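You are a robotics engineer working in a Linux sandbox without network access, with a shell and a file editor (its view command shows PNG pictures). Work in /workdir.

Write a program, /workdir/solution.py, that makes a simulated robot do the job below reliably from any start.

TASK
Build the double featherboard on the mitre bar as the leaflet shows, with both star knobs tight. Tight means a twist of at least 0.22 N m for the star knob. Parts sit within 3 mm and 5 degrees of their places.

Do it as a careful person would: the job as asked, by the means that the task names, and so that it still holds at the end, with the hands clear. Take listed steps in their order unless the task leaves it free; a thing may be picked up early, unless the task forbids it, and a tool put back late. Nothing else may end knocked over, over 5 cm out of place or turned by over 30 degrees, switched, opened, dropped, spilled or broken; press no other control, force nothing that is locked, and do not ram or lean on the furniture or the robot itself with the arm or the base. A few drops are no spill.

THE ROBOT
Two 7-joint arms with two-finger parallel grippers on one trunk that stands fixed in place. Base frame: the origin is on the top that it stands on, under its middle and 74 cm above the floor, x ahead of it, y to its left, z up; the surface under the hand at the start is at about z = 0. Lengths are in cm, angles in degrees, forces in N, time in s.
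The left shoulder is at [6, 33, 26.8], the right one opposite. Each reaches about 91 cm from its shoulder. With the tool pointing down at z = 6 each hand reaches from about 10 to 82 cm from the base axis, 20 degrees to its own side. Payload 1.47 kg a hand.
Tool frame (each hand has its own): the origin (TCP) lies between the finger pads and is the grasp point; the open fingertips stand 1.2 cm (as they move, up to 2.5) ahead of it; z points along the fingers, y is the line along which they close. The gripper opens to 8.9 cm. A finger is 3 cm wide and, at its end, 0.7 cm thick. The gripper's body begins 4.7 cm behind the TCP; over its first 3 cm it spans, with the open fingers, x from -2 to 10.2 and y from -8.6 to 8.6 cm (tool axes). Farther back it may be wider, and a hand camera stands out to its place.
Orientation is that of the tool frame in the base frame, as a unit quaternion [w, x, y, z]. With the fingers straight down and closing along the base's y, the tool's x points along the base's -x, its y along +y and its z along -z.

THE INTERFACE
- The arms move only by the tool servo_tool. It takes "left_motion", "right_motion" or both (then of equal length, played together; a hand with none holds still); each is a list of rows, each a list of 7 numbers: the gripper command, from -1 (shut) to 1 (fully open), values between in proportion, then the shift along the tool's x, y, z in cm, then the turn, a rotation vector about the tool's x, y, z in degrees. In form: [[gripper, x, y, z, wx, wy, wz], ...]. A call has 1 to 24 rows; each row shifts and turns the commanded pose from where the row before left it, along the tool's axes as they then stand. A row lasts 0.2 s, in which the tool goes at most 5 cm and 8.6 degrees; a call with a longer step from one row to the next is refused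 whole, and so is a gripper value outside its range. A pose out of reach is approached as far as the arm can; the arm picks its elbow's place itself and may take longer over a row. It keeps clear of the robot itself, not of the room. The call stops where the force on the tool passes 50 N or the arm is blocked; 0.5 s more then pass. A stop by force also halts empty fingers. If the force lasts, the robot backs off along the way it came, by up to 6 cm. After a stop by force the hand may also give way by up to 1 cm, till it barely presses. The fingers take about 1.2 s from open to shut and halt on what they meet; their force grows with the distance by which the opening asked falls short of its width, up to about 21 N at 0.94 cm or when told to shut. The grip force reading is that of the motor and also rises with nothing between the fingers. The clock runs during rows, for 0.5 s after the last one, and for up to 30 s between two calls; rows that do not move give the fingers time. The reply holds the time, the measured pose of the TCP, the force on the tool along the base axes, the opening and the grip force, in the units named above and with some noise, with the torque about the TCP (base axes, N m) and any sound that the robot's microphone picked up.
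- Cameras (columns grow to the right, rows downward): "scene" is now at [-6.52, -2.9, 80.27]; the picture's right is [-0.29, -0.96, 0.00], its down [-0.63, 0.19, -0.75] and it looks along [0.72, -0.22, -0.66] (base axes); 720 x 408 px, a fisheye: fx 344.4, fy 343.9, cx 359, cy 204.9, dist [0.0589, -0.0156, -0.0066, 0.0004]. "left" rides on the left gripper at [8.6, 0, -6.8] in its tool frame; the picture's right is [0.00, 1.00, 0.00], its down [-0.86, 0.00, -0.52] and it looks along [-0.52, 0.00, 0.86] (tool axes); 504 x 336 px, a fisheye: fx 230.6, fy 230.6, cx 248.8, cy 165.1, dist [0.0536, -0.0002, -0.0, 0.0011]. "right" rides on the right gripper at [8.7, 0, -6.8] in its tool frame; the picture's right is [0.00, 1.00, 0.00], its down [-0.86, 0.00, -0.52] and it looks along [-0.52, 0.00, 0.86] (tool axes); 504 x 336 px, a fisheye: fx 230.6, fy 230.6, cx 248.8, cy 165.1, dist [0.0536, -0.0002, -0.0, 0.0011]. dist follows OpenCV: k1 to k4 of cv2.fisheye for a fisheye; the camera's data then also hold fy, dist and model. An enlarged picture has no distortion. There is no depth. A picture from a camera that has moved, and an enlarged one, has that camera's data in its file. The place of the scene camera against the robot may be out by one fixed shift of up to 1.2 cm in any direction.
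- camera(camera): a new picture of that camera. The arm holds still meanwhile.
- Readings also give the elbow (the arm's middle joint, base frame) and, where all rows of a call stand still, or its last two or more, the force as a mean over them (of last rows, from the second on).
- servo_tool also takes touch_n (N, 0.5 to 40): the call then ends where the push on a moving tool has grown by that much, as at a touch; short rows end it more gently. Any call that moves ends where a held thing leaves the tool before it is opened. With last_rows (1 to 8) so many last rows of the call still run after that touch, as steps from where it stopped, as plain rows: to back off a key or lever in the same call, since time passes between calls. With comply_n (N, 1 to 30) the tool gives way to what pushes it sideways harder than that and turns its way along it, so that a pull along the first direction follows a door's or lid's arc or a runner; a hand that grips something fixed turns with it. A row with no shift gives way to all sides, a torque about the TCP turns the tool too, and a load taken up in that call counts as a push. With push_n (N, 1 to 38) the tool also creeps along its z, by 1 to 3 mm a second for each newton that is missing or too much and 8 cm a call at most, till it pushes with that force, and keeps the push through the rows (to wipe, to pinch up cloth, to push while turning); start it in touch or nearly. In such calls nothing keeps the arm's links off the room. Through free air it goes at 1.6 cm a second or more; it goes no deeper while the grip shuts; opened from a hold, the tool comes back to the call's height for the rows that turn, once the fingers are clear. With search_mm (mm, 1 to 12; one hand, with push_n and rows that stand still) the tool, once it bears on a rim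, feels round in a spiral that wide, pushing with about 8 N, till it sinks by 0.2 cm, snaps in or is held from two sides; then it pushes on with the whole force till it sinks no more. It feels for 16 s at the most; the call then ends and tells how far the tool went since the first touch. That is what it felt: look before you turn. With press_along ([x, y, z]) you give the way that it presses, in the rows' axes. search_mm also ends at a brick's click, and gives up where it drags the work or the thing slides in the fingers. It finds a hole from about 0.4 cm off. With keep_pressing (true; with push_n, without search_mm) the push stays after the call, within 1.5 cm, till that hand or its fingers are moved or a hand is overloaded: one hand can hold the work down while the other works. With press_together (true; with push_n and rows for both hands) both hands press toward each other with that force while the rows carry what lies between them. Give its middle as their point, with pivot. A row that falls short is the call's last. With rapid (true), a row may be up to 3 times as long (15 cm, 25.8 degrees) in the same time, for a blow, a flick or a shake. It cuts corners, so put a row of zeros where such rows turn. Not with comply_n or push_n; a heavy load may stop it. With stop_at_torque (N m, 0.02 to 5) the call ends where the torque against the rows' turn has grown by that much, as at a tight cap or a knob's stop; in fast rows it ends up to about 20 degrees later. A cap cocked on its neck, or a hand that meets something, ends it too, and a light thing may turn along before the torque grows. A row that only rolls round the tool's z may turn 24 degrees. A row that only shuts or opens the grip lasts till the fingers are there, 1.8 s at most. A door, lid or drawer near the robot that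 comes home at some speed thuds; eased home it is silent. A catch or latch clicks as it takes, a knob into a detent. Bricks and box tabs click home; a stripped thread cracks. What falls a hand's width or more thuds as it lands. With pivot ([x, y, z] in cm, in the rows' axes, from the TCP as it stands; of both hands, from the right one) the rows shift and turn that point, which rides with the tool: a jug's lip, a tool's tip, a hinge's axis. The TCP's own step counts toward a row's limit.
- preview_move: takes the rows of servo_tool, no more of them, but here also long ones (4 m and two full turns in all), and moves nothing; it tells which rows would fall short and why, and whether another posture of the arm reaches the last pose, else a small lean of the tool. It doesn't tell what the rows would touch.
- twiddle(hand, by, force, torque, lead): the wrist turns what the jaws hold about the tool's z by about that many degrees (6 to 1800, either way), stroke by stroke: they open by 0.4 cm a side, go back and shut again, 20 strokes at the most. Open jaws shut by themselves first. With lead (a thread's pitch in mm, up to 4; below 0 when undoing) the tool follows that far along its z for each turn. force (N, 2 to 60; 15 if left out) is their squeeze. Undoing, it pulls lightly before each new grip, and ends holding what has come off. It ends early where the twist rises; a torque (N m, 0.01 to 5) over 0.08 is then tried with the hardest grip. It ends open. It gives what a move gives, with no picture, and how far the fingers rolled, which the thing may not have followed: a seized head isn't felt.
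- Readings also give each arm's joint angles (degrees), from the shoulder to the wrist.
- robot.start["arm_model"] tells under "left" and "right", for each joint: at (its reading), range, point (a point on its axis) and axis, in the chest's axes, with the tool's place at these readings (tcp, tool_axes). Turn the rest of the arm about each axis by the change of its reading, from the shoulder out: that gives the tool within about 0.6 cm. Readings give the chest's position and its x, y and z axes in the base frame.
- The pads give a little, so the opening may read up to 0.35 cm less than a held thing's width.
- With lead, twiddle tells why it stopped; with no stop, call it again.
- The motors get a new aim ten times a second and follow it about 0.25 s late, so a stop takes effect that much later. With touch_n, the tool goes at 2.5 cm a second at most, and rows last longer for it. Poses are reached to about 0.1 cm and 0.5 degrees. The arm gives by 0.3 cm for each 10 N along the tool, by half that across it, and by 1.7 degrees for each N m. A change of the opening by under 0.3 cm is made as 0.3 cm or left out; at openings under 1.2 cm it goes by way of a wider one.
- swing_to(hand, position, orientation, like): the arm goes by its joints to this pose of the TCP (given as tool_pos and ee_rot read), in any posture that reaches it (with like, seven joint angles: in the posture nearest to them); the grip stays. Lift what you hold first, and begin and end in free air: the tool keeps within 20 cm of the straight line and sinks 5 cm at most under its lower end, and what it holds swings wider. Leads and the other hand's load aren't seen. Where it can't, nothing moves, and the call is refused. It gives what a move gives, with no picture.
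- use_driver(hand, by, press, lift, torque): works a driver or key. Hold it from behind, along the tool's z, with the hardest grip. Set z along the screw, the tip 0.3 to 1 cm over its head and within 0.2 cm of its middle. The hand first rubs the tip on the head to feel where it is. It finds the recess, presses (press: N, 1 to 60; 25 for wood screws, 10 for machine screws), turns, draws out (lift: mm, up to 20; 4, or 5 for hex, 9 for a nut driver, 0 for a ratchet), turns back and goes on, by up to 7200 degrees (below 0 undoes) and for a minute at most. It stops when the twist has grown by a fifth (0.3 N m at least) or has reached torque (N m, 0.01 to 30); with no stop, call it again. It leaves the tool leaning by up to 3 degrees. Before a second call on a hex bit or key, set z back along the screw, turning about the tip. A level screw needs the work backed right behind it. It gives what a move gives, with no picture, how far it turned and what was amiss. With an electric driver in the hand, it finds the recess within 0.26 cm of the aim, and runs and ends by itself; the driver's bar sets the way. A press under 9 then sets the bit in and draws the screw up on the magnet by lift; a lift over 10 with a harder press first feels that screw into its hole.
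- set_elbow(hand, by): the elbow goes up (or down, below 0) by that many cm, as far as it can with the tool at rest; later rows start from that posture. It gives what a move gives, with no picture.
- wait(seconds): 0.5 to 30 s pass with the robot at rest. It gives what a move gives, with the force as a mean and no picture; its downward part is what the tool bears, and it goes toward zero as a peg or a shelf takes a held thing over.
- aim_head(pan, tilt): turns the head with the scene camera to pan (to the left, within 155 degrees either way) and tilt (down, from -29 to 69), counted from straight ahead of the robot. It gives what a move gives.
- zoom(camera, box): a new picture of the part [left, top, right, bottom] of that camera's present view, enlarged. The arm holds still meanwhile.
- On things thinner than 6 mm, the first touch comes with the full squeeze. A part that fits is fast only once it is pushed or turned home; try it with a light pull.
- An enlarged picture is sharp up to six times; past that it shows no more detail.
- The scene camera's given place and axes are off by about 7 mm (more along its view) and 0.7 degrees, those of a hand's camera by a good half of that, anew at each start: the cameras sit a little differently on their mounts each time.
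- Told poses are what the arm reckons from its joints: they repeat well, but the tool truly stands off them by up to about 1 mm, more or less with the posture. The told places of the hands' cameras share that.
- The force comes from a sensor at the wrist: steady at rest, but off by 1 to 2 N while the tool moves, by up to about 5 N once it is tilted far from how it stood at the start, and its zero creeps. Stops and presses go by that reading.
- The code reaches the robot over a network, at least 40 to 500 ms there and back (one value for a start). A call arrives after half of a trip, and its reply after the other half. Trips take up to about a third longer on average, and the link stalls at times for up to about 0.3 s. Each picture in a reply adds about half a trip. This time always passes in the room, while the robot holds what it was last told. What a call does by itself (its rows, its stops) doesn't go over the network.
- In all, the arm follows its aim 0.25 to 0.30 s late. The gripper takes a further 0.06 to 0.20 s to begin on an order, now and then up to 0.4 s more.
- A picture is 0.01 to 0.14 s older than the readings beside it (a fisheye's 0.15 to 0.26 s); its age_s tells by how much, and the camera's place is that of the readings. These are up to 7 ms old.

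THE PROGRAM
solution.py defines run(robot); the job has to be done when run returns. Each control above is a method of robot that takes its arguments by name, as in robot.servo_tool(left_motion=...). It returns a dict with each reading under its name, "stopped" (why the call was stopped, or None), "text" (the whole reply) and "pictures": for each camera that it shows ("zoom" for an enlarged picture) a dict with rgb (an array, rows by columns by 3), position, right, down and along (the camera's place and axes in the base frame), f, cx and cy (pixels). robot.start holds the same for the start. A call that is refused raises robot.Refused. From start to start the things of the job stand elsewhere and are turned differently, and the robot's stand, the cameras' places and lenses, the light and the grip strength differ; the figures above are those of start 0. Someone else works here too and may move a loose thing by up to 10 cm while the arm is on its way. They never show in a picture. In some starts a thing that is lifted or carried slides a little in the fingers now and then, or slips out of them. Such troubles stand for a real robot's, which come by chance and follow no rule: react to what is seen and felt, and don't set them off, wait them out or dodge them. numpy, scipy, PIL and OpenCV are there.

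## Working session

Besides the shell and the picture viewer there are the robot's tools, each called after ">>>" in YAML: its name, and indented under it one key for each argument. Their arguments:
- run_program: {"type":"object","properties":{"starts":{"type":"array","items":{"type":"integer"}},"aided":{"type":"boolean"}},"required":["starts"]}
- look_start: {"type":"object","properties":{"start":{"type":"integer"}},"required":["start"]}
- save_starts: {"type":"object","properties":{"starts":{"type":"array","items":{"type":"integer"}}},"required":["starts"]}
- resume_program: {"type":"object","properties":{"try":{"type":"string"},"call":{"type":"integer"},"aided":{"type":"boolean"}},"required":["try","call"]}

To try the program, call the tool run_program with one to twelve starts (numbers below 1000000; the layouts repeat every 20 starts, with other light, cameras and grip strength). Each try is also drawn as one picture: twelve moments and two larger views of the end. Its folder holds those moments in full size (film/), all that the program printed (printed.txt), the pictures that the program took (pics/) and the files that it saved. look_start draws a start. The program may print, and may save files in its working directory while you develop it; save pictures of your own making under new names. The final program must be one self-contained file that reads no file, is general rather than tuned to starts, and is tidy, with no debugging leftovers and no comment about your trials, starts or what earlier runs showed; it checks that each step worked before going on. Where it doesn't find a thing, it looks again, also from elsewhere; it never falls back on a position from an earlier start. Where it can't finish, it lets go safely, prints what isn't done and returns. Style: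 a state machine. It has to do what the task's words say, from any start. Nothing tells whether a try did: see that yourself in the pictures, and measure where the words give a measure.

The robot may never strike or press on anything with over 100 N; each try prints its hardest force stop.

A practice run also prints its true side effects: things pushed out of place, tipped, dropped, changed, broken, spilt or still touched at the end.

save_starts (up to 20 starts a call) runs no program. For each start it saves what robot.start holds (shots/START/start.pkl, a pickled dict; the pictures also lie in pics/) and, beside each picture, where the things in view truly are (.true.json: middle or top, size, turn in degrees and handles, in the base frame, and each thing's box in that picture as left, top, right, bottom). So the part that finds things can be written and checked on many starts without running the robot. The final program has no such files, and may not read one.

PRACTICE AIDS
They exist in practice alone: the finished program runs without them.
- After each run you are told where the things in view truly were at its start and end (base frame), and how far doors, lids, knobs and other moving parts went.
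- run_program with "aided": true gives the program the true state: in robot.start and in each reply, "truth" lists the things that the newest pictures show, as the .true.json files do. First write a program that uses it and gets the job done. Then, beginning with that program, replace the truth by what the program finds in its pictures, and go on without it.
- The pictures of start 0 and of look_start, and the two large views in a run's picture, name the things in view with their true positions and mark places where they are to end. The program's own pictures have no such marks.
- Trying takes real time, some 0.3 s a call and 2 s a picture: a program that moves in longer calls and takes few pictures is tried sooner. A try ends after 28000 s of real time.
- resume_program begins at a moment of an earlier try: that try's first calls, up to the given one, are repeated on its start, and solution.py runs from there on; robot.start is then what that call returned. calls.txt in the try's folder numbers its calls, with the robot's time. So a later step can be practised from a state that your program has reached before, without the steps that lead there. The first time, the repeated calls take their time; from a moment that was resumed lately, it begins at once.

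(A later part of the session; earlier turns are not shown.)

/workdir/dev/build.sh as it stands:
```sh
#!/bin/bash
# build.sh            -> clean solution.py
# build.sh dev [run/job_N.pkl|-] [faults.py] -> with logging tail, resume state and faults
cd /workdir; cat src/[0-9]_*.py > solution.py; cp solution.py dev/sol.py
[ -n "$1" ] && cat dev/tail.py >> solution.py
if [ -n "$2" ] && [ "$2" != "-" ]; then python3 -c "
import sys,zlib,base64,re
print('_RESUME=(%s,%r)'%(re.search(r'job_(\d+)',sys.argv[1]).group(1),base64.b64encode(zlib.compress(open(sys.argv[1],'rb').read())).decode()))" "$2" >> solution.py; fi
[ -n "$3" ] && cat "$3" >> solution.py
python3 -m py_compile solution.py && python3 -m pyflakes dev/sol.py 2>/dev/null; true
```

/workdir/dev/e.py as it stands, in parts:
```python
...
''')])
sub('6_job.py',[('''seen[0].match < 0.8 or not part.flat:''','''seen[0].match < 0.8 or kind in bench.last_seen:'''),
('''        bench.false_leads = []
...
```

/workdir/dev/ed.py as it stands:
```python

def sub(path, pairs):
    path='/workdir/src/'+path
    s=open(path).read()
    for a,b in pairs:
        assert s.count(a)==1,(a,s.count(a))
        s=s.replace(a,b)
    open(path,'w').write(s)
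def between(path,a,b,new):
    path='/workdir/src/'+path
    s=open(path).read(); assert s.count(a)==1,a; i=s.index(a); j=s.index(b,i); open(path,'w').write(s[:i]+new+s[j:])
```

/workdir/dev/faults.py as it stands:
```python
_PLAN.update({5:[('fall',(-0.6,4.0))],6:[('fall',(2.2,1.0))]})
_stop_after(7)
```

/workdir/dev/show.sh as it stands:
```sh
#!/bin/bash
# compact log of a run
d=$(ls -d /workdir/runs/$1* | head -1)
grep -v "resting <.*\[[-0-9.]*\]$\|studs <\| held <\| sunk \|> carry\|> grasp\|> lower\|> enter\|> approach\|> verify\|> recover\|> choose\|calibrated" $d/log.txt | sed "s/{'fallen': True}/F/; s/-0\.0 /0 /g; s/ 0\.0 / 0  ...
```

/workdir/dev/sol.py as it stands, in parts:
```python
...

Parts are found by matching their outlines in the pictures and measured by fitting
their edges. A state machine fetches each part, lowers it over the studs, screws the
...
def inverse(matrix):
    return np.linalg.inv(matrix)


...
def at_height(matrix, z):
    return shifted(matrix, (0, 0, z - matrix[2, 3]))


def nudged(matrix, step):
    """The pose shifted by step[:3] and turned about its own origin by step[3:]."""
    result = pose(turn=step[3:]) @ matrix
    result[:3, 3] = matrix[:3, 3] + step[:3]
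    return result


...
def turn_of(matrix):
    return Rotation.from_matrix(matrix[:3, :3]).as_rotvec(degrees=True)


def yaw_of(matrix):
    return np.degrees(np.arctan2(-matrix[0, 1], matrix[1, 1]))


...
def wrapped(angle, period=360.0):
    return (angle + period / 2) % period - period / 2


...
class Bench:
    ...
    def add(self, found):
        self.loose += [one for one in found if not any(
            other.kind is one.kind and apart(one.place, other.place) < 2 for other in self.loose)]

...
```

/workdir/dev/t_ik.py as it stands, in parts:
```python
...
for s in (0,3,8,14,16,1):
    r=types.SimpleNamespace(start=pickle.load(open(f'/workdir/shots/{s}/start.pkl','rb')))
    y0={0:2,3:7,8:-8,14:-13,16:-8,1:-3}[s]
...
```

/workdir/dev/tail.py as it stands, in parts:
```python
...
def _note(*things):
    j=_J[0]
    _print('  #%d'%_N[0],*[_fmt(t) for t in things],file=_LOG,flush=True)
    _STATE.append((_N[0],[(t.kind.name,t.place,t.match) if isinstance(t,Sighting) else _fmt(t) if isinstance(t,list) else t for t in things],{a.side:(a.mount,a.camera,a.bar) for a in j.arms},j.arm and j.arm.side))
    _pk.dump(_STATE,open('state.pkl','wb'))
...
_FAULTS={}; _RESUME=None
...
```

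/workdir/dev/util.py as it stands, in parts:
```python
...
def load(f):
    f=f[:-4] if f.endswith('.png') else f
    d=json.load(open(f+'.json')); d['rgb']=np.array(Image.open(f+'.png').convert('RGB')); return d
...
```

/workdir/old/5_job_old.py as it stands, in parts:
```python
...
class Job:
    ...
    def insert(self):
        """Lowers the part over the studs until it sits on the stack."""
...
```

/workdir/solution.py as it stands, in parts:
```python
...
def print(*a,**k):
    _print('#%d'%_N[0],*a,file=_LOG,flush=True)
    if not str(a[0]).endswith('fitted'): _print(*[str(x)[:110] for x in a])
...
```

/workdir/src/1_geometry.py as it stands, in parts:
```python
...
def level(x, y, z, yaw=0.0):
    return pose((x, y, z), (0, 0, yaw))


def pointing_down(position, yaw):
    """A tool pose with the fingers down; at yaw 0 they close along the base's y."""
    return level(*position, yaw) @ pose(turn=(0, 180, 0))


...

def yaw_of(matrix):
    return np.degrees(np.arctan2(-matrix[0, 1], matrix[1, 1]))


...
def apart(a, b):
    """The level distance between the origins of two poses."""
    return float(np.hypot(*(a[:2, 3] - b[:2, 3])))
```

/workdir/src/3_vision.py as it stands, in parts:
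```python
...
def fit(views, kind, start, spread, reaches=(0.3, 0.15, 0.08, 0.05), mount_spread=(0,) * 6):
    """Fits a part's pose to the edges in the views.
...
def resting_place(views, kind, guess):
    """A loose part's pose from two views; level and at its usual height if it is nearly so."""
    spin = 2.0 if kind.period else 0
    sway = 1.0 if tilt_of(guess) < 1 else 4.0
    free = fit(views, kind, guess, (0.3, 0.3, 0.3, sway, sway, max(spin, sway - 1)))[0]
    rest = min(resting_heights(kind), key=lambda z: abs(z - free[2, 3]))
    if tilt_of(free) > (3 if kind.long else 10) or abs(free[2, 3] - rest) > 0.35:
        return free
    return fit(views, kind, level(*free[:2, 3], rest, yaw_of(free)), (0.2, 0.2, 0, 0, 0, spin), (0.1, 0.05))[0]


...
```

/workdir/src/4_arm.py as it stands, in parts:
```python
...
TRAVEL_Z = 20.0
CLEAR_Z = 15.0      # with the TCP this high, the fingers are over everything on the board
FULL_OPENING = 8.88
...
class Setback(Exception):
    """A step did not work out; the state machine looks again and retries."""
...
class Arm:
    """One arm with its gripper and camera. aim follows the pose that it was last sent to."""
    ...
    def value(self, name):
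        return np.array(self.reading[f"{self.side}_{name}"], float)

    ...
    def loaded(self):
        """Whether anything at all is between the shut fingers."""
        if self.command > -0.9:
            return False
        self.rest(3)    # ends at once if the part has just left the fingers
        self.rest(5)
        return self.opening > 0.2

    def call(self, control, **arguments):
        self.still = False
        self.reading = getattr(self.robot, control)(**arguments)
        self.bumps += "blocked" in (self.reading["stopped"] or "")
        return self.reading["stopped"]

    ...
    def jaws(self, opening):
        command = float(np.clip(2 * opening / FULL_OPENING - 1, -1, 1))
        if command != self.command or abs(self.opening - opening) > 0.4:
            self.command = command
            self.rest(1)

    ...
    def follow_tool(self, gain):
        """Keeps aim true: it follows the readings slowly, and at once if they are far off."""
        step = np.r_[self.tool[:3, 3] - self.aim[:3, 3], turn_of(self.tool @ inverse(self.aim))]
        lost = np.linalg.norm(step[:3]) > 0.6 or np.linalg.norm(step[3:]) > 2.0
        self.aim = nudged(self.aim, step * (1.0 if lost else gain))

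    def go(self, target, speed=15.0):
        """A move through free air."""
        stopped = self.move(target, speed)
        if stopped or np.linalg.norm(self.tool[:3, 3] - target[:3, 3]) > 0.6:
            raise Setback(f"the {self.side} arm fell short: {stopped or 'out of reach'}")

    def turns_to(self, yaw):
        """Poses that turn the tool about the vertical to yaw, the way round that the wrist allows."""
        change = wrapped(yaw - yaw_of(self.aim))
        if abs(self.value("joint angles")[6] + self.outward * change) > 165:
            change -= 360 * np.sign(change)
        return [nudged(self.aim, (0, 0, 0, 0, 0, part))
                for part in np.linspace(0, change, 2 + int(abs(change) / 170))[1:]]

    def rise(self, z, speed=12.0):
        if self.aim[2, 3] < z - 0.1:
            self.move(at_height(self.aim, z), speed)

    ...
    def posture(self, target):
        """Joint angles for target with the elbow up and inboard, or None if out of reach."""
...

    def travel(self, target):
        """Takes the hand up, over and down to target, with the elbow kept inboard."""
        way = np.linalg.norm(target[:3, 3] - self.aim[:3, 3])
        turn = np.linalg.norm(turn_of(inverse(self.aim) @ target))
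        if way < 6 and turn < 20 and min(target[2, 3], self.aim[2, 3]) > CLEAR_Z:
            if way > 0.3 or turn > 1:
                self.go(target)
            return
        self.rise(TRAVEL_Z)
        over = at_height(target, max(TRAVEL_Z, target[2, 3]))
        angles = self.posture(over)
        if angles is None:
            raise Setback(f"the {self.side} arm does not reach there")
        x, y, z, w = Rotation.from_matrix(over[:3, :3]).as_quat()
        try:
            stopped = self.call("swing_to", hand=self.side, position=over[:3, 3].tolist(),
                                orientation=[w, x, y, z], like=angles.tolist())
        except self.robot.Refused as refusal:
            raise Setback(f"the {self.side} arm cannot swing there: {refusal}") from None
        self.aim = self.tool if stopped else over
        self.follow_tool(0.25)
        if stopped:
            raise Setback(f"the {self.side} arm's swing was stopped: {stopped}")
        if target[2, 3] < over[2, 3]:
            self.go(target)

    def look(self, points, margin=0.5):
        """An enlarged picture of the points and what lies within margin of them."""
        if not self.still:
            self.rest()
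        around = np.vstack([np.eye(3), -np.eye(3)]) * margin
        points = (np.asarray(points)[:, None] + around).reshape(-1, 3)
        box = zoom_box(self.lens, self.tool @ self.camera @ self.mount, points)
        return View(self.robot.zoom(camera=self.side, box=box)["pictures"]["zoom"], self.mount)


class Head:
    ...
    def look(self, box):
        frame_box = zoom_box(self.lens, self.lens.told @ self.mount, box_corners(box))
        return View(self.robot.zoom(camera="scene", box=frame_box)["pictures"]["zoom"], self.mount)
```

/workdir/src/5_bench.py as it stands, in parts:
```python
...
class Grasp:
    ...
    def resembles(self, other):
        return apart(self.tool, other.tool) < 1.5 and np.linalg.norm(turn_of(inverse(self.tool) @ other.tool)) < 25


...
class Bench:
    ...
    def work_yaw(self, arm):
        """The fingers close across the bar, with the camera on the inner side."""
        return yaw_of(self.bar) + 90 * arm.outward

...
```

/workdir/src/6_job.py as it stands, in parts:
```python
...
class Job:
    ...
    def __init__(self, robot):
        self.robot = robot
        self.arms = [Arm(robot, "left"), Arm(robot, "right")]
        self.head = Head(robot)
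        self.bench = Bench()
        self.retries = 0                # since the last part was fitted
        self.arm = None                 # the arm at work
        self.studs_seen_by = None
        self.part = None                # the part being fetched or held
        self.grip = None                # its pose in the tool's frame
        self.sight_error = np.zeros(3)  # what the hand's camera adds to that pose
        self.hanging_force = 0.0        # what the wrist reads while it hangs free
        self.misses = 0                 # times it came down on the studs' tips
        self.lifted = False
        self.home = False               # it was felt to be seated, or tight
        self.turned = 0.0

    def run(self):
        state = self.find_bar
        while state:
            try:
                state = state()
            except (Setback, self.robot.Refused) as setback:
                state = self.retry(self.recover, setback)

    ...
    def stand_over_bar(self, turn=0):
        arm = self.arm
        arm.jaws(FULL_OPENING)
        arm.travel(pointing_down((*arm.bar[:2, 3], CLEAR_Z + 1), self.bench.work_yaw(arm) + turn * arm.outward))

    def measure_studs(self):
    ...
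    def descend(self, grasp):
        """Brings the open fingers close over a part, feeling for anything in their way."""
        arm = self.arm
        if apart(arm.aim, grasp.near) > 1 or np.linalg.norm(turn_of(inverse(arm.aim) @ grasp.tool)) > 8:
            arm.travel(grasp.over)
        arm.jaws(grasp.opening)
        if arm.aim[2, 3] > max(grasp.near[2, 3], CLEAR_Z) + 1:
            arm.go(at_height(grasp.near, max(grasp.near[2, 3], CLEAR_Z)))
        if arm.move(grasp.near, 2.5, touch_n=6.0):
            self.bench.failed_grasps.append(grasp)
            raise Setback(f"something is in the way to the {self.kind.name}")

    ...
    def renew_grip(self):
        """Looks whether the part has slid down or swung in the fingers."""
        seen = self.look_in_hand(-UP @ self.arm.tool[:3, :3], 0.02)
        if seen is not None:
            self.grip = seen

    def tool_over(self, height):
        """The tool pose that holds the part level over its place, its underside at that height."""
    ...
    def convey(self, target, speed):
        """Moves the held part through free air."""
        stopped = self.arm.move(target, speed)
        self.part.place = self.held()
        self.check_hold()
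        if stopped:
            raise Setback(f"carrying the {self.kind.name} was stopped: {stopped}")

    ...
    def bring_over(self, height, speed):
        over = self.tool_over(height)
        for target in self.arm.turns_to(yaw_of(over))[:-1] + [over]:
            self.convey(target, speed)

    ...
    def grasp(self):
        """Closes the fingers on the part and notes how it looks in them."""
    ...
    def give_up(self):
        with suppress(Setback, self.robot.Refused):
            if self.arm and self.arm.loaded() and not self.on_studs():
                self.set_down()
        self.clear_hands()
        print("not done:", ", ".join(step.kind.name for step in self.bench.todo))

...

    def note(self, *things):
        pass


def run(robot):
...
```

```bash
cd /workdir && awk '$1>=318 && $1<=346' runs/029_start0/trace.txt | grep -v truth | cut -c1-220; sed -n '1,400p' runs/029_start0/calls.txt | awk '$1+0>=326 && $1+0<=348' | cut -c1-260; grep -l "cannot swing" runs/*/log.txt runs/*/printed.txt
```

```text
318 servo_tool left 510.2 [24.89, 21.91, 6.71] F [0.2, -0.4, -0.4] T [0.07, 0.01, -0.01] w 2.39 e 32.5 j4 176.6 j7 -78.7 g 21.1  
319 servo_tool left 511.3 [24.9, 21.9, 8.32] F [0.1, -0.8, -0.3] T [0.12, -0.01, -0.01] w 2.39 e 32.88 j4 175.6 j7 -78.4 g 20.9  
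320 servo_tool left 512.9 [25.65, 16.75, 8.32] F [0.3, -0.6, -0.6] T [0.09, 0.02, -0.02] w 2.39 e 32.0 j4 169.0 j7 -70.8 g 21.1  
321 servo_tool left 514.4 [25.64, 16.79, 13.73] F [0.1, -0.8, -0.3] T [0.13, 0.0, -0.01] w 2.39 e 33.0 j4 164.6 j7 -71.0 g 21.0  
322 servo_tool left 517.1 [28.4, -2.66, 13.72] F [0.4, -0.6, -0.3] T [0.08, 0.03, -0.01] w 2.39 e 28.39 j4 134.6 j7 -35.5 g 20.6  
323 servo_tool left 518.2 [28.38, -2.63, 13.7] F [0.2, -0.4, -0.1] T [0.05, 0.01, -0.01] w 2.39 e 28.4 j4 134.7 j7 -35.6 g 21.1  
324 zoom {'camera': 'left', 'box': [201, 185, 276, 244]}
325 servo_tool left 520.0 [28.38, -2.63, 13.7] F [0.2, -0.5, -0.4] T [0.07, 0.01, -0.01] w 2.39 e 28.4 j4 134.7 j7 -35.6 g 20.9  
326 servo_tool left 521.8 [28.38, -2.63, 13.7] F [0.2, -0.2, -0.2] T [0.03, 0.01, -0.01] w 2.39 e 28.4 j4 134.7 j7 -35.6 g 21.3  
327 servo_tool left 523.8 [28.38, -2.67, 15.75] F [0.0, -0.4, -0.3] T [0.06, -0.01, -0.01] w 2.39 e 28.39 j4 133.0 j7 -38.7 g 21.0  
328 servo_tool left 524.9 [28.37, -2.67, 20.0] F [0.1, -0.5, -0.3] T [0.08, 0.0, -0.03] w 2.39 e 28.2 j4 128.9 j7 -43.2 g 20.6  
329 servo_tool left 526.5 [28.36, -2.68, 19.97] F [0.0, -0.4, -0.4] T [0.07, -0.01, -0.03] w 2.39 e 28.2 j4 128.9 j7 -43.2 g 20.7  
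330 servo_tool left 528.2 [28.36, -2.68, 19.97] F [0.2, -0.6, -0.2] T [0.09, 0.01, -0.03] w 2.39 e 28.2 j4 128.9 j7 -43.2 g 21.1  
331 servo_tool left 530.2 [28.35, -2.66, 21.97] F [-0.2, -0.5, -0.4] T [0.08, -0.06, -0.03] w 2.39 e 28.41 j4 126.8 j7 -44.1 g 20.8  
332 servo_tool left 531.8 [28.35, -2.66, 21.95] F [0.1, -0.4, -0.4] T [0.06, -0.01, -0.02] w 2.39 e 28.41 j4 126.8 j7 -44.1 g 21.1  
333 servo_tool left 533.5 [28.35, -2.66, 21.95] F [-0.1, -0.6, -0.5] T [0.09, -0.04, -0.02] w 2.39 e 28.41 j4 126.8 j7 -44.1 g 20.7  
334 servo_tool left 535.4 [28.31, -2.66, 23.99] F [0.0, -0.4, -0.3] T [0.07, -0.04, -0.02] w 2.39 e 28.51 j4 124.5 j7 -44.7 g 20.6  
335 servo_tool left 537.0 [28.32, -2.66, 23.98] F [0.1, -0.3, -0.2] T [0.05, -0.02, -0.02] w 2.39 e 28.51 j4 124.4 j7 -44.7 g 20.6  
336 servo_tool left 538.7 [28.32, -2.66, 23.98] F [0.1, -0.4, -0.1] T [0.07, -0.01, -0.02] w 2.39 e 28.51 j4 124.4 j7 -44.7 g 21.3  
337 servo_tool left 540.6 [28.26, -2.73, 26.01] F [-0.2, -0.4, -0.3] T [0.06, -0.06, -0.02] w 2.39 e 28.6 j4 121.8 j7 -44.9 g 20.9  
338 servo_tool left 542.1 [28.26, -2.73, 25.99] F [0.0, -0.4, -0.4] T [0.07, -0.03, -0.02] w 2.39 e 28.6 j4 121.8 j7 -44.9 g 20.8  
339 servo_tool left 543.9 [28.26, -2.73, 25.99] F [0.0, -0.6, -0.5] T [0.09, -0.04, -0.02] w 2.39 e 28.6 j4 121.8 j7 -44.9 g 20.4  
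340 servo_tool left 545.9 [28.31, -2.7, 27.99] F [0.2, -0.3, -0.4] T [0.05, 0.0, -0.02] w 2.39 e 28.69 j4 119.0 j7 -45.1 g 21.1  
341 swing_to left 548.1 [36.46, -7.01, 19.97] F [-0.1, -0.6, 0.3] T [0.1, -0.03, 0.0] w 2.39 e 25.7 j4 112.0 j7 23.0 g 21.2  
342 servo_tool left 550.0 [36.42, -6.92, 6.51] F [-0.3, -0.4, -0.1] T [0.06, -0.07, -0.01] w 2.39 e 21.48 j4 120.4 j7 23.7 g 21.1  
343 servo_tool left 553.2 [36.45, -6.98, 4.48] F [0.0, -0.4, 0.2] T [0.1, 0.0, 0.0] w 2.39 e 20.6 j4 120.7 j7 23.9 g 21.5 stopped in row 13 (left hand): the force on the tool changed by as much as was asked; the commande
344 servo_tool left 554.5 [36.45, -6.98, 4.48] F [0.0, -0.4, 0.0] T [0.06, -0.03, -0.01] w 3.6 e 20.6 j4 120.7 j7 23.9 g 0.0  
345 servo_tool left 555.4 [36.45, -6.99, 4.48] F [0.0, -0.5, 0.0] T [0.07, -0.02, -0.01] w 3.6 e 20.6 j4 120.7 j7 23.9 g 0.0  
346 servo_tool left 558.2 [36.41, -6.93, 16.05] F [0.0, -0.3, -0.1] T [0.03, -0.03, -0.02] w 3.6 e 24.91 j4 115.7 j7 23.3 g 0.2  
326 521.8 s servo_tool
327 523.8 s servo_tool
328 524.9 s servo_tool
329 526.5 s servo_tool
330 528.2 s servo_tool
331 530.2 s servo_tool
332 531.8 s servo_tool
333 533.5 s servo_tool
334 535.4 s servo_tool
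335 537.0 s servo_tool
336 538.7 s servo_tool
337 540.6 s servo_tool
338 542.1 s servo_tool
339 543.9 s servo_tool
340 545.9 s servo_tool
341 548.1 s swing_to
342 550.0 s servo_tool
343 553.2 s servo_tool
344 554.5 s servo_tool
345 555.4 s servo_tool
346 558.2 s servo_tool
347 559.3 s servo_tool
348 562.6 s swing_to
runs/021_start0/log.txt
runs/029_start0/log.txt
runs/021_start0/printed.txt
runs/029_start0/printed.txt
```

```bash
cd /workdir && grep -n -B4 -A6 "cannot swing" runs/021_start0/log.txt | cut -c1-200; grep -c swing_to runs/027_start1*/trace.txt; grep -h "cannot\|fell short" runs/02[27]*/log.txt | head
```

```text
84-  #466 grasp_for <20.03 3.37 4.85|6.9 -19.2 38.9> 5.13
85-#469 the star knob has to be stood up
86-#469 > set_down 
87-  #469 rest_for <21.27 16.37 5.45|-78.7 21.2 131.0>
88:#471 the right arm cannot swing there: it found no way there; nothing moved
89-#471 > recover 
90-#472 > set_down 
91-  #472 rest_for <21.27 16.37 5.45|-78.7 21.2 131.0>
92-#479 > choose star knob
93-  #485 studs <28.46 1.87 2.00|0.0 0.0 0.2>
94-#485 > approach 
runs/027_start107/trace.txt:35
runs/027_start109/trace.txt:34
runs/027_start110/trace.txt:35
runs/027_start111/trace.txt:36
runs/027_start112/trace.txt:34
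runs/027_start113/trace.txt:36
runs/027_start114/trace.txt:34
runs/027_start115/trace.txt:38
runs/027_start116/trace.txt:36
runs/027_start117/trace.txt:36
runs/027_start118/trace.txt:34
runs/027_start119/trace.txt:34
```

```bash
cd /workdir/dev && python3 - <<'E'
from ed import *
between('4_arm.py','    def turns_to(self, yaw):','    def rise(self','''    def way_to(self, target):
        """Poses that lead to target, about the vertical the way round that the wrist allows."""
        change = wrapped(yaw_of(target) - yaw_of(self.aim))
        if abs(self.value("joint angles")[6] + self.outward * change) > 165:
            change -= 360 * np.sign(change)
        turns = np.linspace(0, change, 2 + int(abs(change) / 170))[1:-1]
        return [nudged(self.aim, (0, 0, 0, 0, 0, turn)) for turn in turns] + [target]

''')
between('4_arm.py','    def travel(self, target):','    def look(self, points','''    def swing(self, target):
        """Goes to target with the elbow kept inboard; in a straight line if the swing is refused."""
        angles = self.posture(target)
        if angles is None:
            raise Setback(f"the {self.side} arm does not reach there")
        x, y, z, w = Rotation.from_matrix(target[:3, :3]).as_quat()
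        try:
            stopped = self.call("swing_to", hand=self.side, position=target[:3, 3].tolist(),
                                orientation=[w, x, y, z], like=angles.tolist())
        except self.robot.Refused:
            for waypoint in self.way_to(target):
                self.go(waypoint)
            return
        self.aim = self.tool if stopped else target
        self.follow_tool(0.25)
        if stopped:
            raise Setback(f"the {self.side} arm's swing was stopped: {stopped}")

    def travel(self, target):
        """Takes the hand up, over and down to target."""
        way = np.linalg.norm(target[:3, 3] - self.aim[:3, 3])
        turn = np.linalg.norm(turn_of(inverse(self.aim) @ target))
        if way < 6 and turn < 20 and min(target[2, 3], self.aim[2, 3]) > CLEAR_Z:
            if way > 0.3 or turn > 1:
                self.go(target)
            return
        self.rise(TRAVEL_Z)
        self.swing(at_height(target, max(TRAVEL_Z, target[2, 3])))
        if target[2, 3] < TRAVEL_Z:
            self.go(target)

''')
sub('6_job.py',[('''        over = self.tool_over(height)
        for target in self.arm.turns_to(yaw_of(over))[:-1] + [over]:
            self.convey(target, speed)''','''        for target in self.arm.way_to(self.tool_over(height)):
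            self.convey(target, speed)'''),
('''
    def note(self, *things):
        pass
''','')])
E
grep -n "turns_to" ../src/*.py
cat > f.py <<'E'
_DONE=set()
def _enter(j):
    n=len(j.bench.fitted)
    if n in (5,) and n not in _DONE:
        _DONE.add(n); j.renew_grip(); raise Setback("FORCED swing")
_FAULTS['enter']=_enter
_tw=Arm.twiddle
def _twiddle(self,**k):
    r=_tw(self,**k); _note('twiddle',k,r,self.opening,self.command)
    if 'tw' not in _DONE:
        _DONE.add('tw'); return 'FORCED torque'
    return r
Arm.twiddle=_twiddle
_FAULTS['choose']=lambda j: j.finish if len(j.bench.fitted)>=8 else None
E
cd .. && dev/build.sh dev runs/013_start0/job_243.pkl dev/f.py
```

```text
(no output)
```

>>> resume_program:
  try: "runs/013_start0"
  call: 243
  aided: true

```text
start 0: the program ran to its end; ended at 971 s after 195 calls; force stops 0; side effects: none; picture: runs/030_start0/film.png
truly, at the start (base frame, cm): walnut comb middle [41.7, 26.3, 2.8], turned -86.0 degrees; maple comb middle [41.7, -22.8, 2.8], turned -93.0 degrees; clamp strap middle [40.5, 2.0, 3.2], turned -90.0 degrees; spacer middle [31.5, 22.0, 3.1], turned -90.0 degrees; thick washer middle [25.0, 22.0, 3.3], turned -90.0 degrees; spacer middle [31.5, 28.0, 3.1], turned -90.0 degrees; thick washer middle [25.0, 28.0, 3.3], turned -90.0 degrees; star knob middle [29.5, -18.0, 3.4], turned -90.0 degrees; star knob middle [29.5, -25.5, 3.4], turned -90.0 degrees; mitre bar middle [28.5, 2.0, 6.1], turned -90.0 degrees; featherboard kit board middle [34.5, 2.0, 1.8], turned -90.0 degrees; featherboard leaflet middle [63.6, 7.9, 13.3], turned -88.0 degrees
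truly, at the end (base frame, cm): walnut comb middle [29.7, 1.2, 3.7], turned -89.0 degrees; maple comb middle [29.6, 1.1, 7.5], turned -89.0 degrees; clamp strap middle [28.4, 1.9, 8.7], turned -89.0 degrees; thick washer middle [28.4, 6.4, 9.2], turned 46.0 degrees; thick washer middle [28.6, -2.5, 9.2], turned -105.0 degrees; star knob middle [28.4, 6.4, 10.8], turned 106.0 degrees; star knob middle [29.5, -25.5, 3.4], turned -90.0 degrees; mitre bar middle [28.5, 1.9, 6.1], turned -89.0 degrees; featherboard kit board middle [34.5, 2.0, 1.8], turned -90.0 degrees; featherboard leaflet middle [63.6, 7.9, 13.3], turned -88.0 degrees
FORCED swing
the star knob binds before it is down
the featherboard is built
max left elbow y 33.01
```

```bash
cd /workdir && dev/show.sh 030 220 | grep -v "resting\|loose"; grep -n "twiddle" runs/030_start0/trace.txt | cut -c1-330; awk '$1>=266 && $1<=280' runs/030_start0/trace.txt | grep -v truth | cut -c1-160
```

```text
#269 FORCED swing
#271 > set_down 
  #271 rest_for <36.40 -6.95 4.04|-0.3 -0.1 -150.1>
#309 > miss 
#314 > miss 
#319 > miss 
  #332 verify <-0.04 -0.00 -0.08|0 0 0.0> 0.88 absent: [0.00]
#332 thick washer fitted
  #340 grasp_for <25.15 28.09 4.74|5.2 9.1 -59.9> 4.00
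  #344 grasp_for <25.04 27.47 5.12|-9.2 -7.0 -104.8> 4.00
  #350 grasp_for <25.02 27.47 5.23|-9.2 -7.0 -104.8> 4.00
  #371 verify <-0.03 0.04 -0.06|0 0 0.0> 0.90 absent: [0.21]
#371 thick washer fitted
#400 > start_thread 
#408 > tighten 
  #412 twiddle {'by': 1080, 'lead': 1.25, 'torque': 0.35} None 5.21 0.17
  #413 twiddle {'by': -1240.0, 'lead': -1.25} None 5.21 0.17
#413 the star knob binds before it is down
  #421 verify <-0.06 -0.17 0.58|0 0 56.7> 0.88 absent: [0.00]
#421 > tighten 
  #425 twiddle {'by': 1080, 'lead': 1.25, 'torque': 0.35} None 5.21 0.17
  #426 twiddle {'by': 1080, 'lead': 1.25, 'torque': 0.35} the twist at the wrist rose to the torque asked for 5.21 0.17
  #426 tight 1877.00
  #434 verify <-0.03 -0.08 0.01|0 0 16.2> 0.88 absent: [0.00]
#434 star knob fitted
#435 > finish 
#437 the featherboard is built
#437 max left elbow y 33.01
196:412 twiddle right 733.3 [28.33, 6.5, 12.69] F [0.4, 0.3, -0.3] T [-0.03, 0.08, -0.01] w 5.21 e -14.59 j4 124.6 j7 105.2 g 0.0  ['fingers rolled: 880.0', 'strokes: 6']
197:413 twiddle right 802.4 [28.38, 6.33, 13.17] F [0.4, 0.7, -0.2] T [-0.08, 0.08, -0.01] w 5.21 e -24.7 j4 128.9 j7 -155.0 g 0.2  ['fingers rolled: -1010.0', 'strokes: 6']
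210:425 twiddle right 885.9 [28.42, 6.37, 12.7] F [0.4, 0.3, 0.1] T [-0.02, 0.08, 0.0] w 5.21 e -26.78 j4 128.8 j7 155.2 g 0.1  ['fingers rolled: 1080.0', 'strokes: 7']
211:426 twiddle right 957.2 [28.5, 6.39, 12.43] F [0.3, 0.2, 0.0] T [-0.02, 0.07, -0.01] w 5.21 e -26.9 j4 128.9 j7 16.7 g 0.0 the twist at the wrist rose to the torque asked for ['fingers rolled: 797.0', 'strokes: 7']
266 servo_tool left 434.4 [25.61, 16.72, 13.85] F [0.4, -0.7, -0.6] T [0.11, 0.04, -0.01] w 2.39 e 33.01 j4 164.4 j7 -71.0 g 20.8  
267 servo_tool left 437.1 [28.42, -2.58, 13.73] F [0.2, -0.6, -0.3] T [0.08, 0.01, -0.02] w 2.39 e 28.41 j4 134.8 j7 -35.6 g 20.9  
268 servo_tool left 438.2 [28.42, -2.54, 13.72] F [0.1, -0.2, -0.2] T [0.03, -0.02, -0.02] w 2.39 e 28.41 j4 134.9 j7 -35.7 g 21.3  
269 zoom {'camera': 'left', 'box': [201, 184, 276, 243]}
270 servo_tool left 440.0 [28.42, -2.55, 13.72] F [0.2, -0.4, -0.2] T [0.06, 0.0, -0.02] w 2.39 e 28.41 j4 134.9 j7 -35.7 g 21.0  
271 servo_tool left 441.7 [28.42, -2.55, 13.72] F [0.1, -0.2, -0.3] T [0.03, -0.02, -0.02] w 2.39 e 28.41 j4 134.9 j7 -35.7 g 20.9  
272 servo_tool left 443.6 [28.45, -2.57, 15.72] F [0.3, -0.5, -0.2] T [0.08, 0.02, -0.03] w 2.39 e 28.28 j4 133.2 j7 -38.7 g 20.9  
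273 servo_tool left 444.8 [28.41, -2.6, 19.96] F [0.4, -0.8, -0.2] T [0.12, 0.03, -0.02] w 2.39 e 28.31 j4 129.1 j7 -43.0 g 21.0  
274 servo_tool left 447.4 [36.44, -6.96, 19.98] F [-0.1, -0.5, -0.1] T [0.07, -0.03, -0.02] w 2.39 e 28.81 j4 112.0 j7 32.9 g 21.1  
275 servo_tool left 449.1 [36.35, -6.97, 6.55] F [0.1, -0.8, -0.2] T [0.12, 0.01, -0.02] w 2.39 e 27.0 j4 119.2 j7 44.1 g 21.0  
276 servo_tool left 452.3 [36.43, -6.94, 4.47] F [0.3, -0.3, 0.4] T [0.08, 0.04, -0.01] w 2.39 e 26.5 j4 119.3 j7 45.7 g 21.2 stopped in row 13 (left hand): the
277 servo_tool left 453.4 [36.43, -6.94, 4.47] F [0.3, -0.6, 0.2] T [0.09, 0.02, -0.01] w 3.6 e 26.5 j4 119.3 j7 45.7 g 0.0  
278 servo_tool left 454.4 [36.43, -6.94, 4.47] F [0.2, -0.6, 0.2] T [0.09, 0.02, -0.01] w 3.6 e 26.5 j4 119.3 j7 45.7 g 0.0  
279 servo_tool left 457.1 [36.44, -6.91, 15.95] F [0.5, -0.5, -0.4] T [0.08, 0.05, -0.02] w 3.6 e 28.49 j4 115.4 j7 35.5 g 0.0  
280 servo_tool left 458.2 [36.41, -6.95, 19.99] F [-0.1, -0.4, -0.2] T [0.06, -0.03, -0.02] w 3.6 e 28.71 j4 112.1 j7 32.4 g 0.1  
```

```bash
cd /workdir && dev/build.sh && wc solution.py && awk 'length>110 {print FILENAME":"FNR": "length}' src/*.py; python3 -m pyflakes solution.py; python3 - <<'E'
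import ast,re,collections
s=open('/workdir/solution.py').read(); t=ast.parse(s)
names=set()
for n in ast.walk(t):
    if isinstance(n,(ast.FunctionDef,ast.ClassDef)): names.add(n.name)
    if isinstance(n,ast.Assign):
        for x in n.targets:
            for y in ast.walk(x):
                if isinstance(y,ast.Name): names.add(y.id)
                if isinstance(y,ast.Attribute): names.add(y.attr)
    if isinstance(n,ast.AnnAssign): names.add(n.target.id)
    if isinstance(n,(ast.Import,ast.ImportFrom)):
        for a in n.names: names.add(a.asname or a.name)
c=collections.Counter(re.findall(r'\w+',s))
print('used once:',[n for n in names if c[n]<2])
# unused args / locals
for f in ast.walk(t):
    if isinstance(f,ast.FunctionDef):
        loads={n.id for n in ast.walk(f) if isinstance(n,ast.Name) and isinstance(n.ctx,ast.Load)}
        st={n.id for n in ast.walk(f) if isinstance(n,ast.Name) and isinstance(n.ctx,ast.Store)}|{a.arg for a in f.args.args}
        u=st-loads-{'_','self'}
        if u: print(f.name,u)
print([ (f.name,f.end_lineno-f.lineno) for f in ast.walk(t) if isinstance(f,ast.FunctionDef) and f.end_lineno-f.lineno>28])
E
grep -n -i "truth\|aided\|open(\|pickle\|run 0\|start [0-9]\|debug\|todo:" solution.py
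```

```text
 1673  8905 75052 solution.py
src/3_vision.py:355: 111
src/5_bench.py:29: 115
src/6_job.py:73: 112
used once: []
[('fit', 37), ('spot', 40)]
1623:        if not bench.todo:
python3.13: No module named pyflakes
```

```bash
cd /workdir && ls shots | tr '\n' ' '; ls shots/0 shots/0/pics; cat shots/0/pics/*scene*.true.json | python3 -c "
import json,sys
d=json.load(sys.stdin)
print(json.dumps(d)[:1500])"; cat dev/sheet.py; grep -h -o "'[^']*\(sound\|crack\|thud\|click\|hear\)[^']*'" runs/02[27]*/trace.txt | sort | uniq -c
```

```text
0 1 10 11 12 13 14 15 16 17 18 19 2 3 4 5 6 7 8 9 shots/0:
pics
start.pkl

shots/0/pics:
000_left.json
000_left.png
000_left.true.json
000_right.json
000_right.png
000_right.true.json
000_scene.json
000_scene.png
000_scene.true.json
{"time_s": 0.0, "things": [{"name": "walnut comb", "centre": [41.7, 26.3, 2.8], "size": [17.6, 5.6, 1.6], "yaw": -86.0, "tilt": 0, "foot_top_z": [2.0, 3.6], "box": [158, 316, 229, 367]}, {"name": "maple comb", "centre": [41.7, -22.8, 2.8], "size": [17.6, 5.6, 1.6], "yaw": -93.0, "tilt": 0, "foot_top_z": [2.0, 3.6], "box": [344, 282, 406, 315]}, {"name": "clamp strap", "centre": [40.5, 2.0, 3.2], "size": [13.0, 2.4, 0.8], "yaw": -90.0, "tilt": 0, "foot_top_z": [2.8, 3.6], "box": [258, 313, 311, 337]}, {"name": "spacer", "centre": [31.5, 22.0, 3.1], "size": [2.6, 2.6, 2.2], "yaw": -90.0, "tilt": 0, "foot_top_z": [2.0, 4.2], "box": [204, 367, 219, 381]}, {"name": "thick washer", "centre": [25.0, 22.0, 3.3], "size": [2.4, 2.4, 0.3], "yaw": -90.0, "tilt": 0, "foot_top_z": [3.2, 3.5], "box": [207, 393, 219, 405]}, {"name": "spacer", "centre": [31.5, 28.0, 3.1], "size": [2.6, 2.6, 2.2], "yaw": -90.0, "tilt": 0, "foot_top_z": [2.0, 4.2], "box": [181, 371, 196, 385]}, {"name": "thick washer", "centre": [25.0, 28.0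, 3.3], "size": [2.4, 2.4, 0.3], "yaw": -90.0, "tilt": 0, "foot_top_z": [3.2, 3.5], "box": [183, 397, 195, 408]}, {"name": "star knob", "centre": [29.5, -18.0, 3.4], "size": [4.0, 3.5, 2.8], "yaw": -90.0, "tilt": 0, "foot_top_z": [2.0, 4.8], "box": [366, 332, 383, 348]}, {"name": "star knob", "centre": [29.5, -25.5, 3.4], "size": [4.0, 3.5, 2.8], "yaw": -90.0, "tilt": 0, "foot_top_z": [2.0, 4.8], "box": [396, 323, 412, 340]}, {"name": "mitre bar", "centre": [28.5, 2.0, 6.1], 
import sys
from PIL import Image, ImageDraw
out=sys.argv[1]; cols=int(sys.argv[2]); sc=float(sys.argv[3]); fs=sys.argv[4:]
ims=[Image.open(f).convert('RGB') for f in fs]
ims=[i.resize((int(i.width*sc),int(i.height*sc)),Image.LANCZOS) for i in ims]
w=max(i.width for i in ims);h=max(i.height for i in ims)
W=Image.new('RGB',(w*cols,h*((len(ims)+cols-1)//cols)))
for k,(i,f) in enumerate(zip(ims,fs)):
    ImageDraw.Draw(i).text((3,3),'/'.join(f.split('/')[-3:]).replace('pics/',''),fill=(0,255,0))
    W.paste(i,((k%cols)*w,(k//cols)*h))
W.save(out)
```

```bash
cd /workdir && python3 - <<'E'
import json,cv2,numpy as np,sys
sys.path.insert(0,'dev')
from sol import *
import pickle
ims=[]
for s in range(20):
    st=pickle.load(open(f'shots/{s}/start.pkl','rb'))
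    t=[x for x in json.load(open(f'shots/{s}/pics/000_scene.true.json'))['things'] if 'leaflet' in x['name']]
    if not t: ims.append(np.zeros((240,320,3),np.uint8)); continue
    l,tp,r,b=t[0]['box']; im=st['pictures']['scene']['rgb'][max(tp,0):b,max(l,0):r]
    im=cv2.resize(im,(320,240),interpolation=cv2.INTER_CUBIC); cv2.putText(im,str(s),(3,15),0,0.5,(255,0,0)); ims.append(im)
W=np.vstack([np.hstack(ims[i:i+5]) for i in range(0,20,5)])
cv2.imwrite('/tmp/leaflets.png',W[...,::-1])
E
```

```text
(no output)
```

View /tmp/leaflets.png

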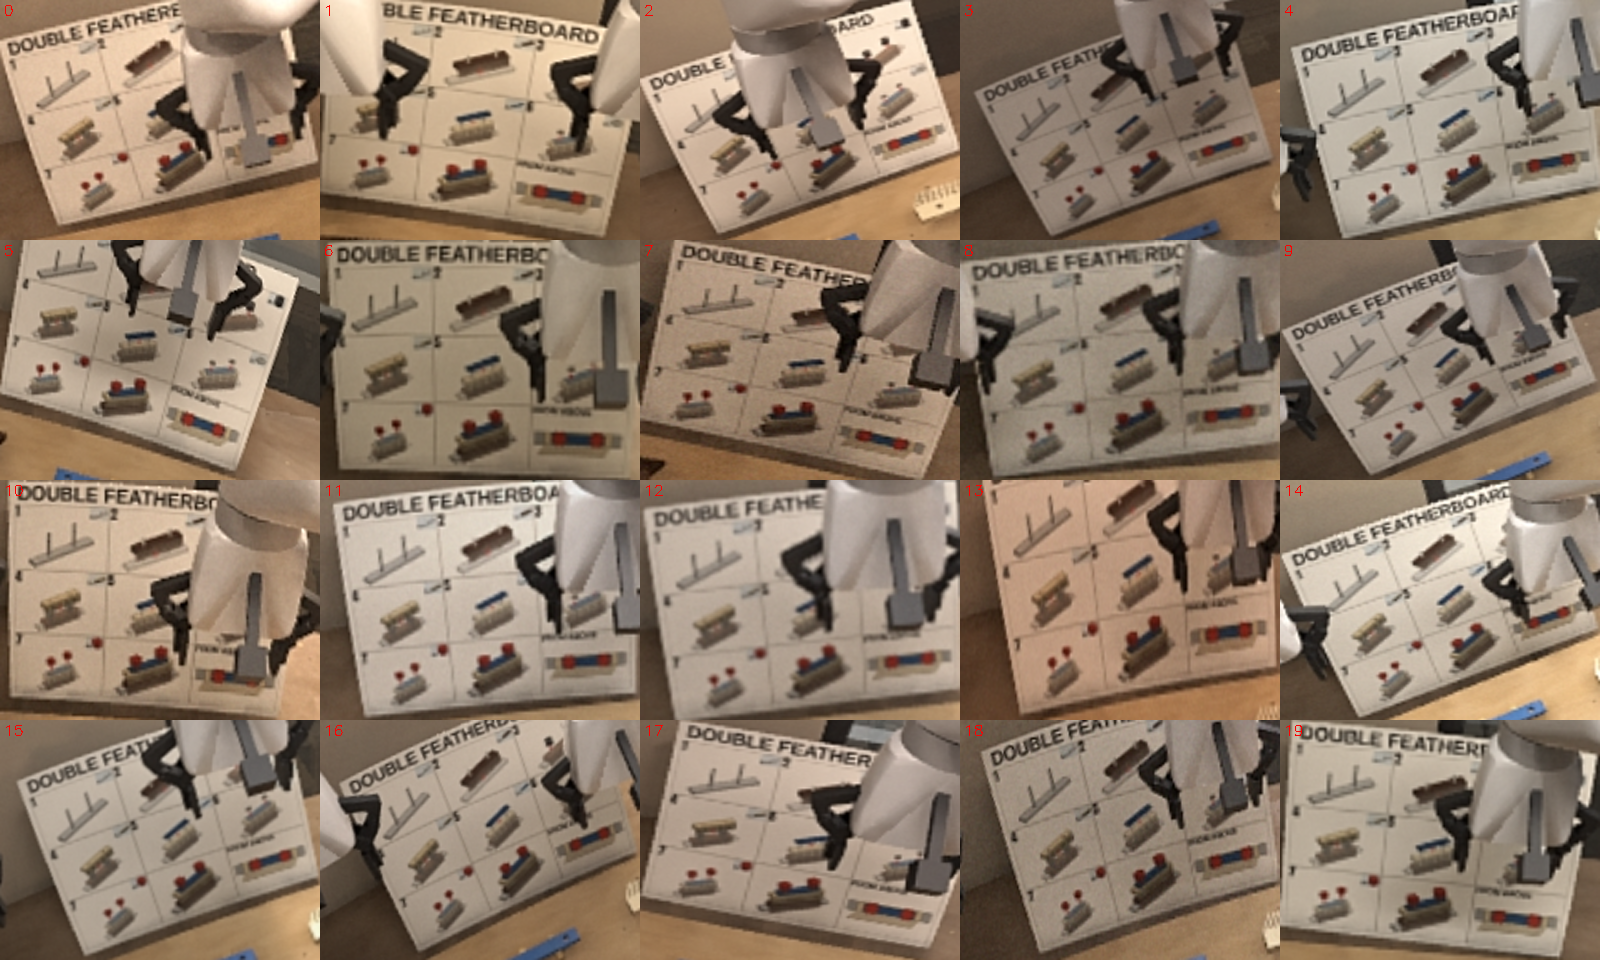

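```bash
cd /workdir/dev && python3 - <<'E'
from ed import *
sub('3_vision.py',[('''    return fit(views, kind, level(*free[:2, 3], rest, yaw_of(free)), (0.2, 0.2, 0, 0, 0, spin), (0.1, 0.05))[0]
''','''    flat = level(*free[:2, 3], rest, yaw_of(free))
    return fit(views, kind, flat, (0.2, 0.2, 0, 0, 0, spin), (0.1, 0.05))[0]
''')])
sub('5_bench.py',[('''        return apart(self.tool, other.tool) < 1.5 and np.linalg.norm(turn_of(inverse(self.tool) @ other.tool)) < 25
''','''        return apart(self.tool, other.tool) < 1.5 and angle_between(self.tool, other.tool) < 25
''')])
sub('1_geometry.py',[('''def yaw_of(matrix):''','''def angle_between(a, b):
    return float(np.linalg.norm(turn_of(inverse(a) @ b)))


def yaw_of(matrix):''')])
sub('4_arm.py',[('''        turn = np.linalg.norm(turn_of(inverse(self.aim) @ target))
        if way < 6''','''        turn = angle_between(self.aim, target)
        if way < 6''')])
sub('6_job.py',[('''np.linalg.norm(turn_of(inverse(arm.aim) @ grasp.tool)) > 8''','''angle_between(arm.aim, grasp.tool) > 8'''),
('''        arm.jaws(FULL_OPENING)
        arm.travel(pointing_down((*arm.bar[:2, 3], CLEAR_Z + 1), self.bench.work_yaw(arm) + turn * arm.outward))
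''','''        yaw = self.bench.work_yaw(arm) + turn * arm.outward
        arm.jaws(FULL_OPENING)
        arm.travel(pointing_down((*arm.bar[:2, 3], CLEAR_Z + 1), yaw))
'''),
('''        self.robot = robot
        self.arms = [''','''        self.setbacks = (Setback, robot.Refused, ValueError, cv2.error)     # the last two: a fit broke down
        self.arms = ['''),
('''            except (Setback, self.robot.Refused) as setback:''','''            except self.setbacks as setback:'''),
('''        with suppress(Setback, self.robot.Refused):
            if self.arm and self.arm.loaded() and''','''        with suppress(*self.setbacks):
            if self.arm and self.arm.loaded() and'''),
('''        with suppress(Setback, self.robot.Refused):
            if self.arm:''','''        with suppress(*self.setbacks):
            if self.arm:'''),
('''        self.turned = 0.0

    def run''','''        self.turned = 0.0               # how far a knob has been screwed on

    def run'''),
('''        self.lifted = False
        self.home = False  ''','''        self.lifted = False             # it has left the spot where it lay
        self.home = False  '''),
('''        self.studs_seen_by = None
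        self.part = None ''','''        self.studs_seen_by = None       # the arm that has measured them since they were last touched
        self.part = None '''),
])
E
cd .. && grep -n "self.robot" src/6_job.py; dev/build.sh && awk 'length>110 {print FILENAME":"FNR": "length}' src/*.py; sed -n 1,50p src/6_job.py; tail -30 solution.py; python3 -c "import solution"
```

```text
# ---------------------------------------------------------------- the job

THREAD_PITCH_MM = 1.25
KNOB_TORQUE = 0.35
LEAST_KNOB_TURN = 1400
MAX_RETRIES = 14
MAX_BUMPS = 2
MAX_SWING = 28.0
CALIBRATION_VIEWS = ((-55, 3, 5), (40, -4, -5), (100, 4, -4), (155, -3, 5), (0, 4, 5), (0, -3, -6))
SEARCH_VIEWS = ((7, 26), (12, 9), (-6, 9), (-6, -9), (12, -9), (7, -26))
FEELING_OFFSETS = [(0, 0, 0)] * 2 + [0.2 * level(0, 0, 0, yaw)[:3, 1] for yaw in (0, 180, 60, 240, 120, 300)]


class Job:
    """The state machine: each state is a method that returns the next one."""

    def __init__(self, robot):
        self.setbacks = (Setback, robot.Refused, ValueError, cv2.error)     # the last two: a fit broke down
        self.arms = [Arm(robot, "left"), Arm(robot, "right")]
        self.head = Head(robot)
        self.bench = Bench()
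        self.retries = 0                # since the last part was fitted
        self.arm = None                 # the arm at work
        self.studs_seen_by = None       # the arm that has measured them since they were last touched
        self.part = None                # the part being fetched or held
        self.grip = None                # its pose in the tool's frame
        self.sight_error = np.zeros(3)  # what the hand's camera adds to that pose
        self.hanging_force = 0.0        # what the wrist reads while it hangs free
        self.misses = 0                 # times it came down on the studs' tips
        self.lifted = False             # it has left the spot where it lay
        self.home = False               # it was felt to be seated, or tight
        self.turned = 0.0               # how far a knob has been screwed on

    def run(self):
        state = self.find_bar
        while state:
            try:
                state = state()
            except self.setbacks as setback:
                state = self.retry(self.recover, setback)

    def retry(self, state, reason):
        print(reason)
        self.retries += 1
        hopeless = self.retries > MAX_RETRIES or sum(arm.bumps for arm in self.arms) > MAX_BUMPS
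        return self.give_up if hopeless else state

    @property
    def step(self):
        return self.bench.todo[0]
            return self.verify if self.on_studs() else self.set_down
        if self.lifted:
            return self.verify
        if self.arm:
            self.let_go()
        return self.survey if all(arm.bar is not None for arm in self.arms) else self.find_bar

    def finish(self):
        self.clear_hands()
        print("the featherboard is built")

    def give_up(self):
        with suppress(*self.setbacks):
            if self.arm and self.arm.loaded() and not self.on_studs():
                self.set_down()
        self.clear_hands()
        print("not done:", ", ".join(step.kind.name for step in self.bench.todo))

    def clear_hands(self):
        with suppress(*self.setbacks):
            if self.arm:
                if self.arm.loaded():
                    self.arm.move(at_height(self.arm.aim, 3.0), 2.0, touch_n=3.0)
                self.let_go()
                for arm in self.arms:
                    self.park(arm)


def run(robot):
    Job(robot).run()
```

```bash
cd /workdir && cp solution.py old/solution_clean_v1.py && md5sum solution.py
```

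```text
7528b212eea77f84667df109b3525d7f  solution.py
```

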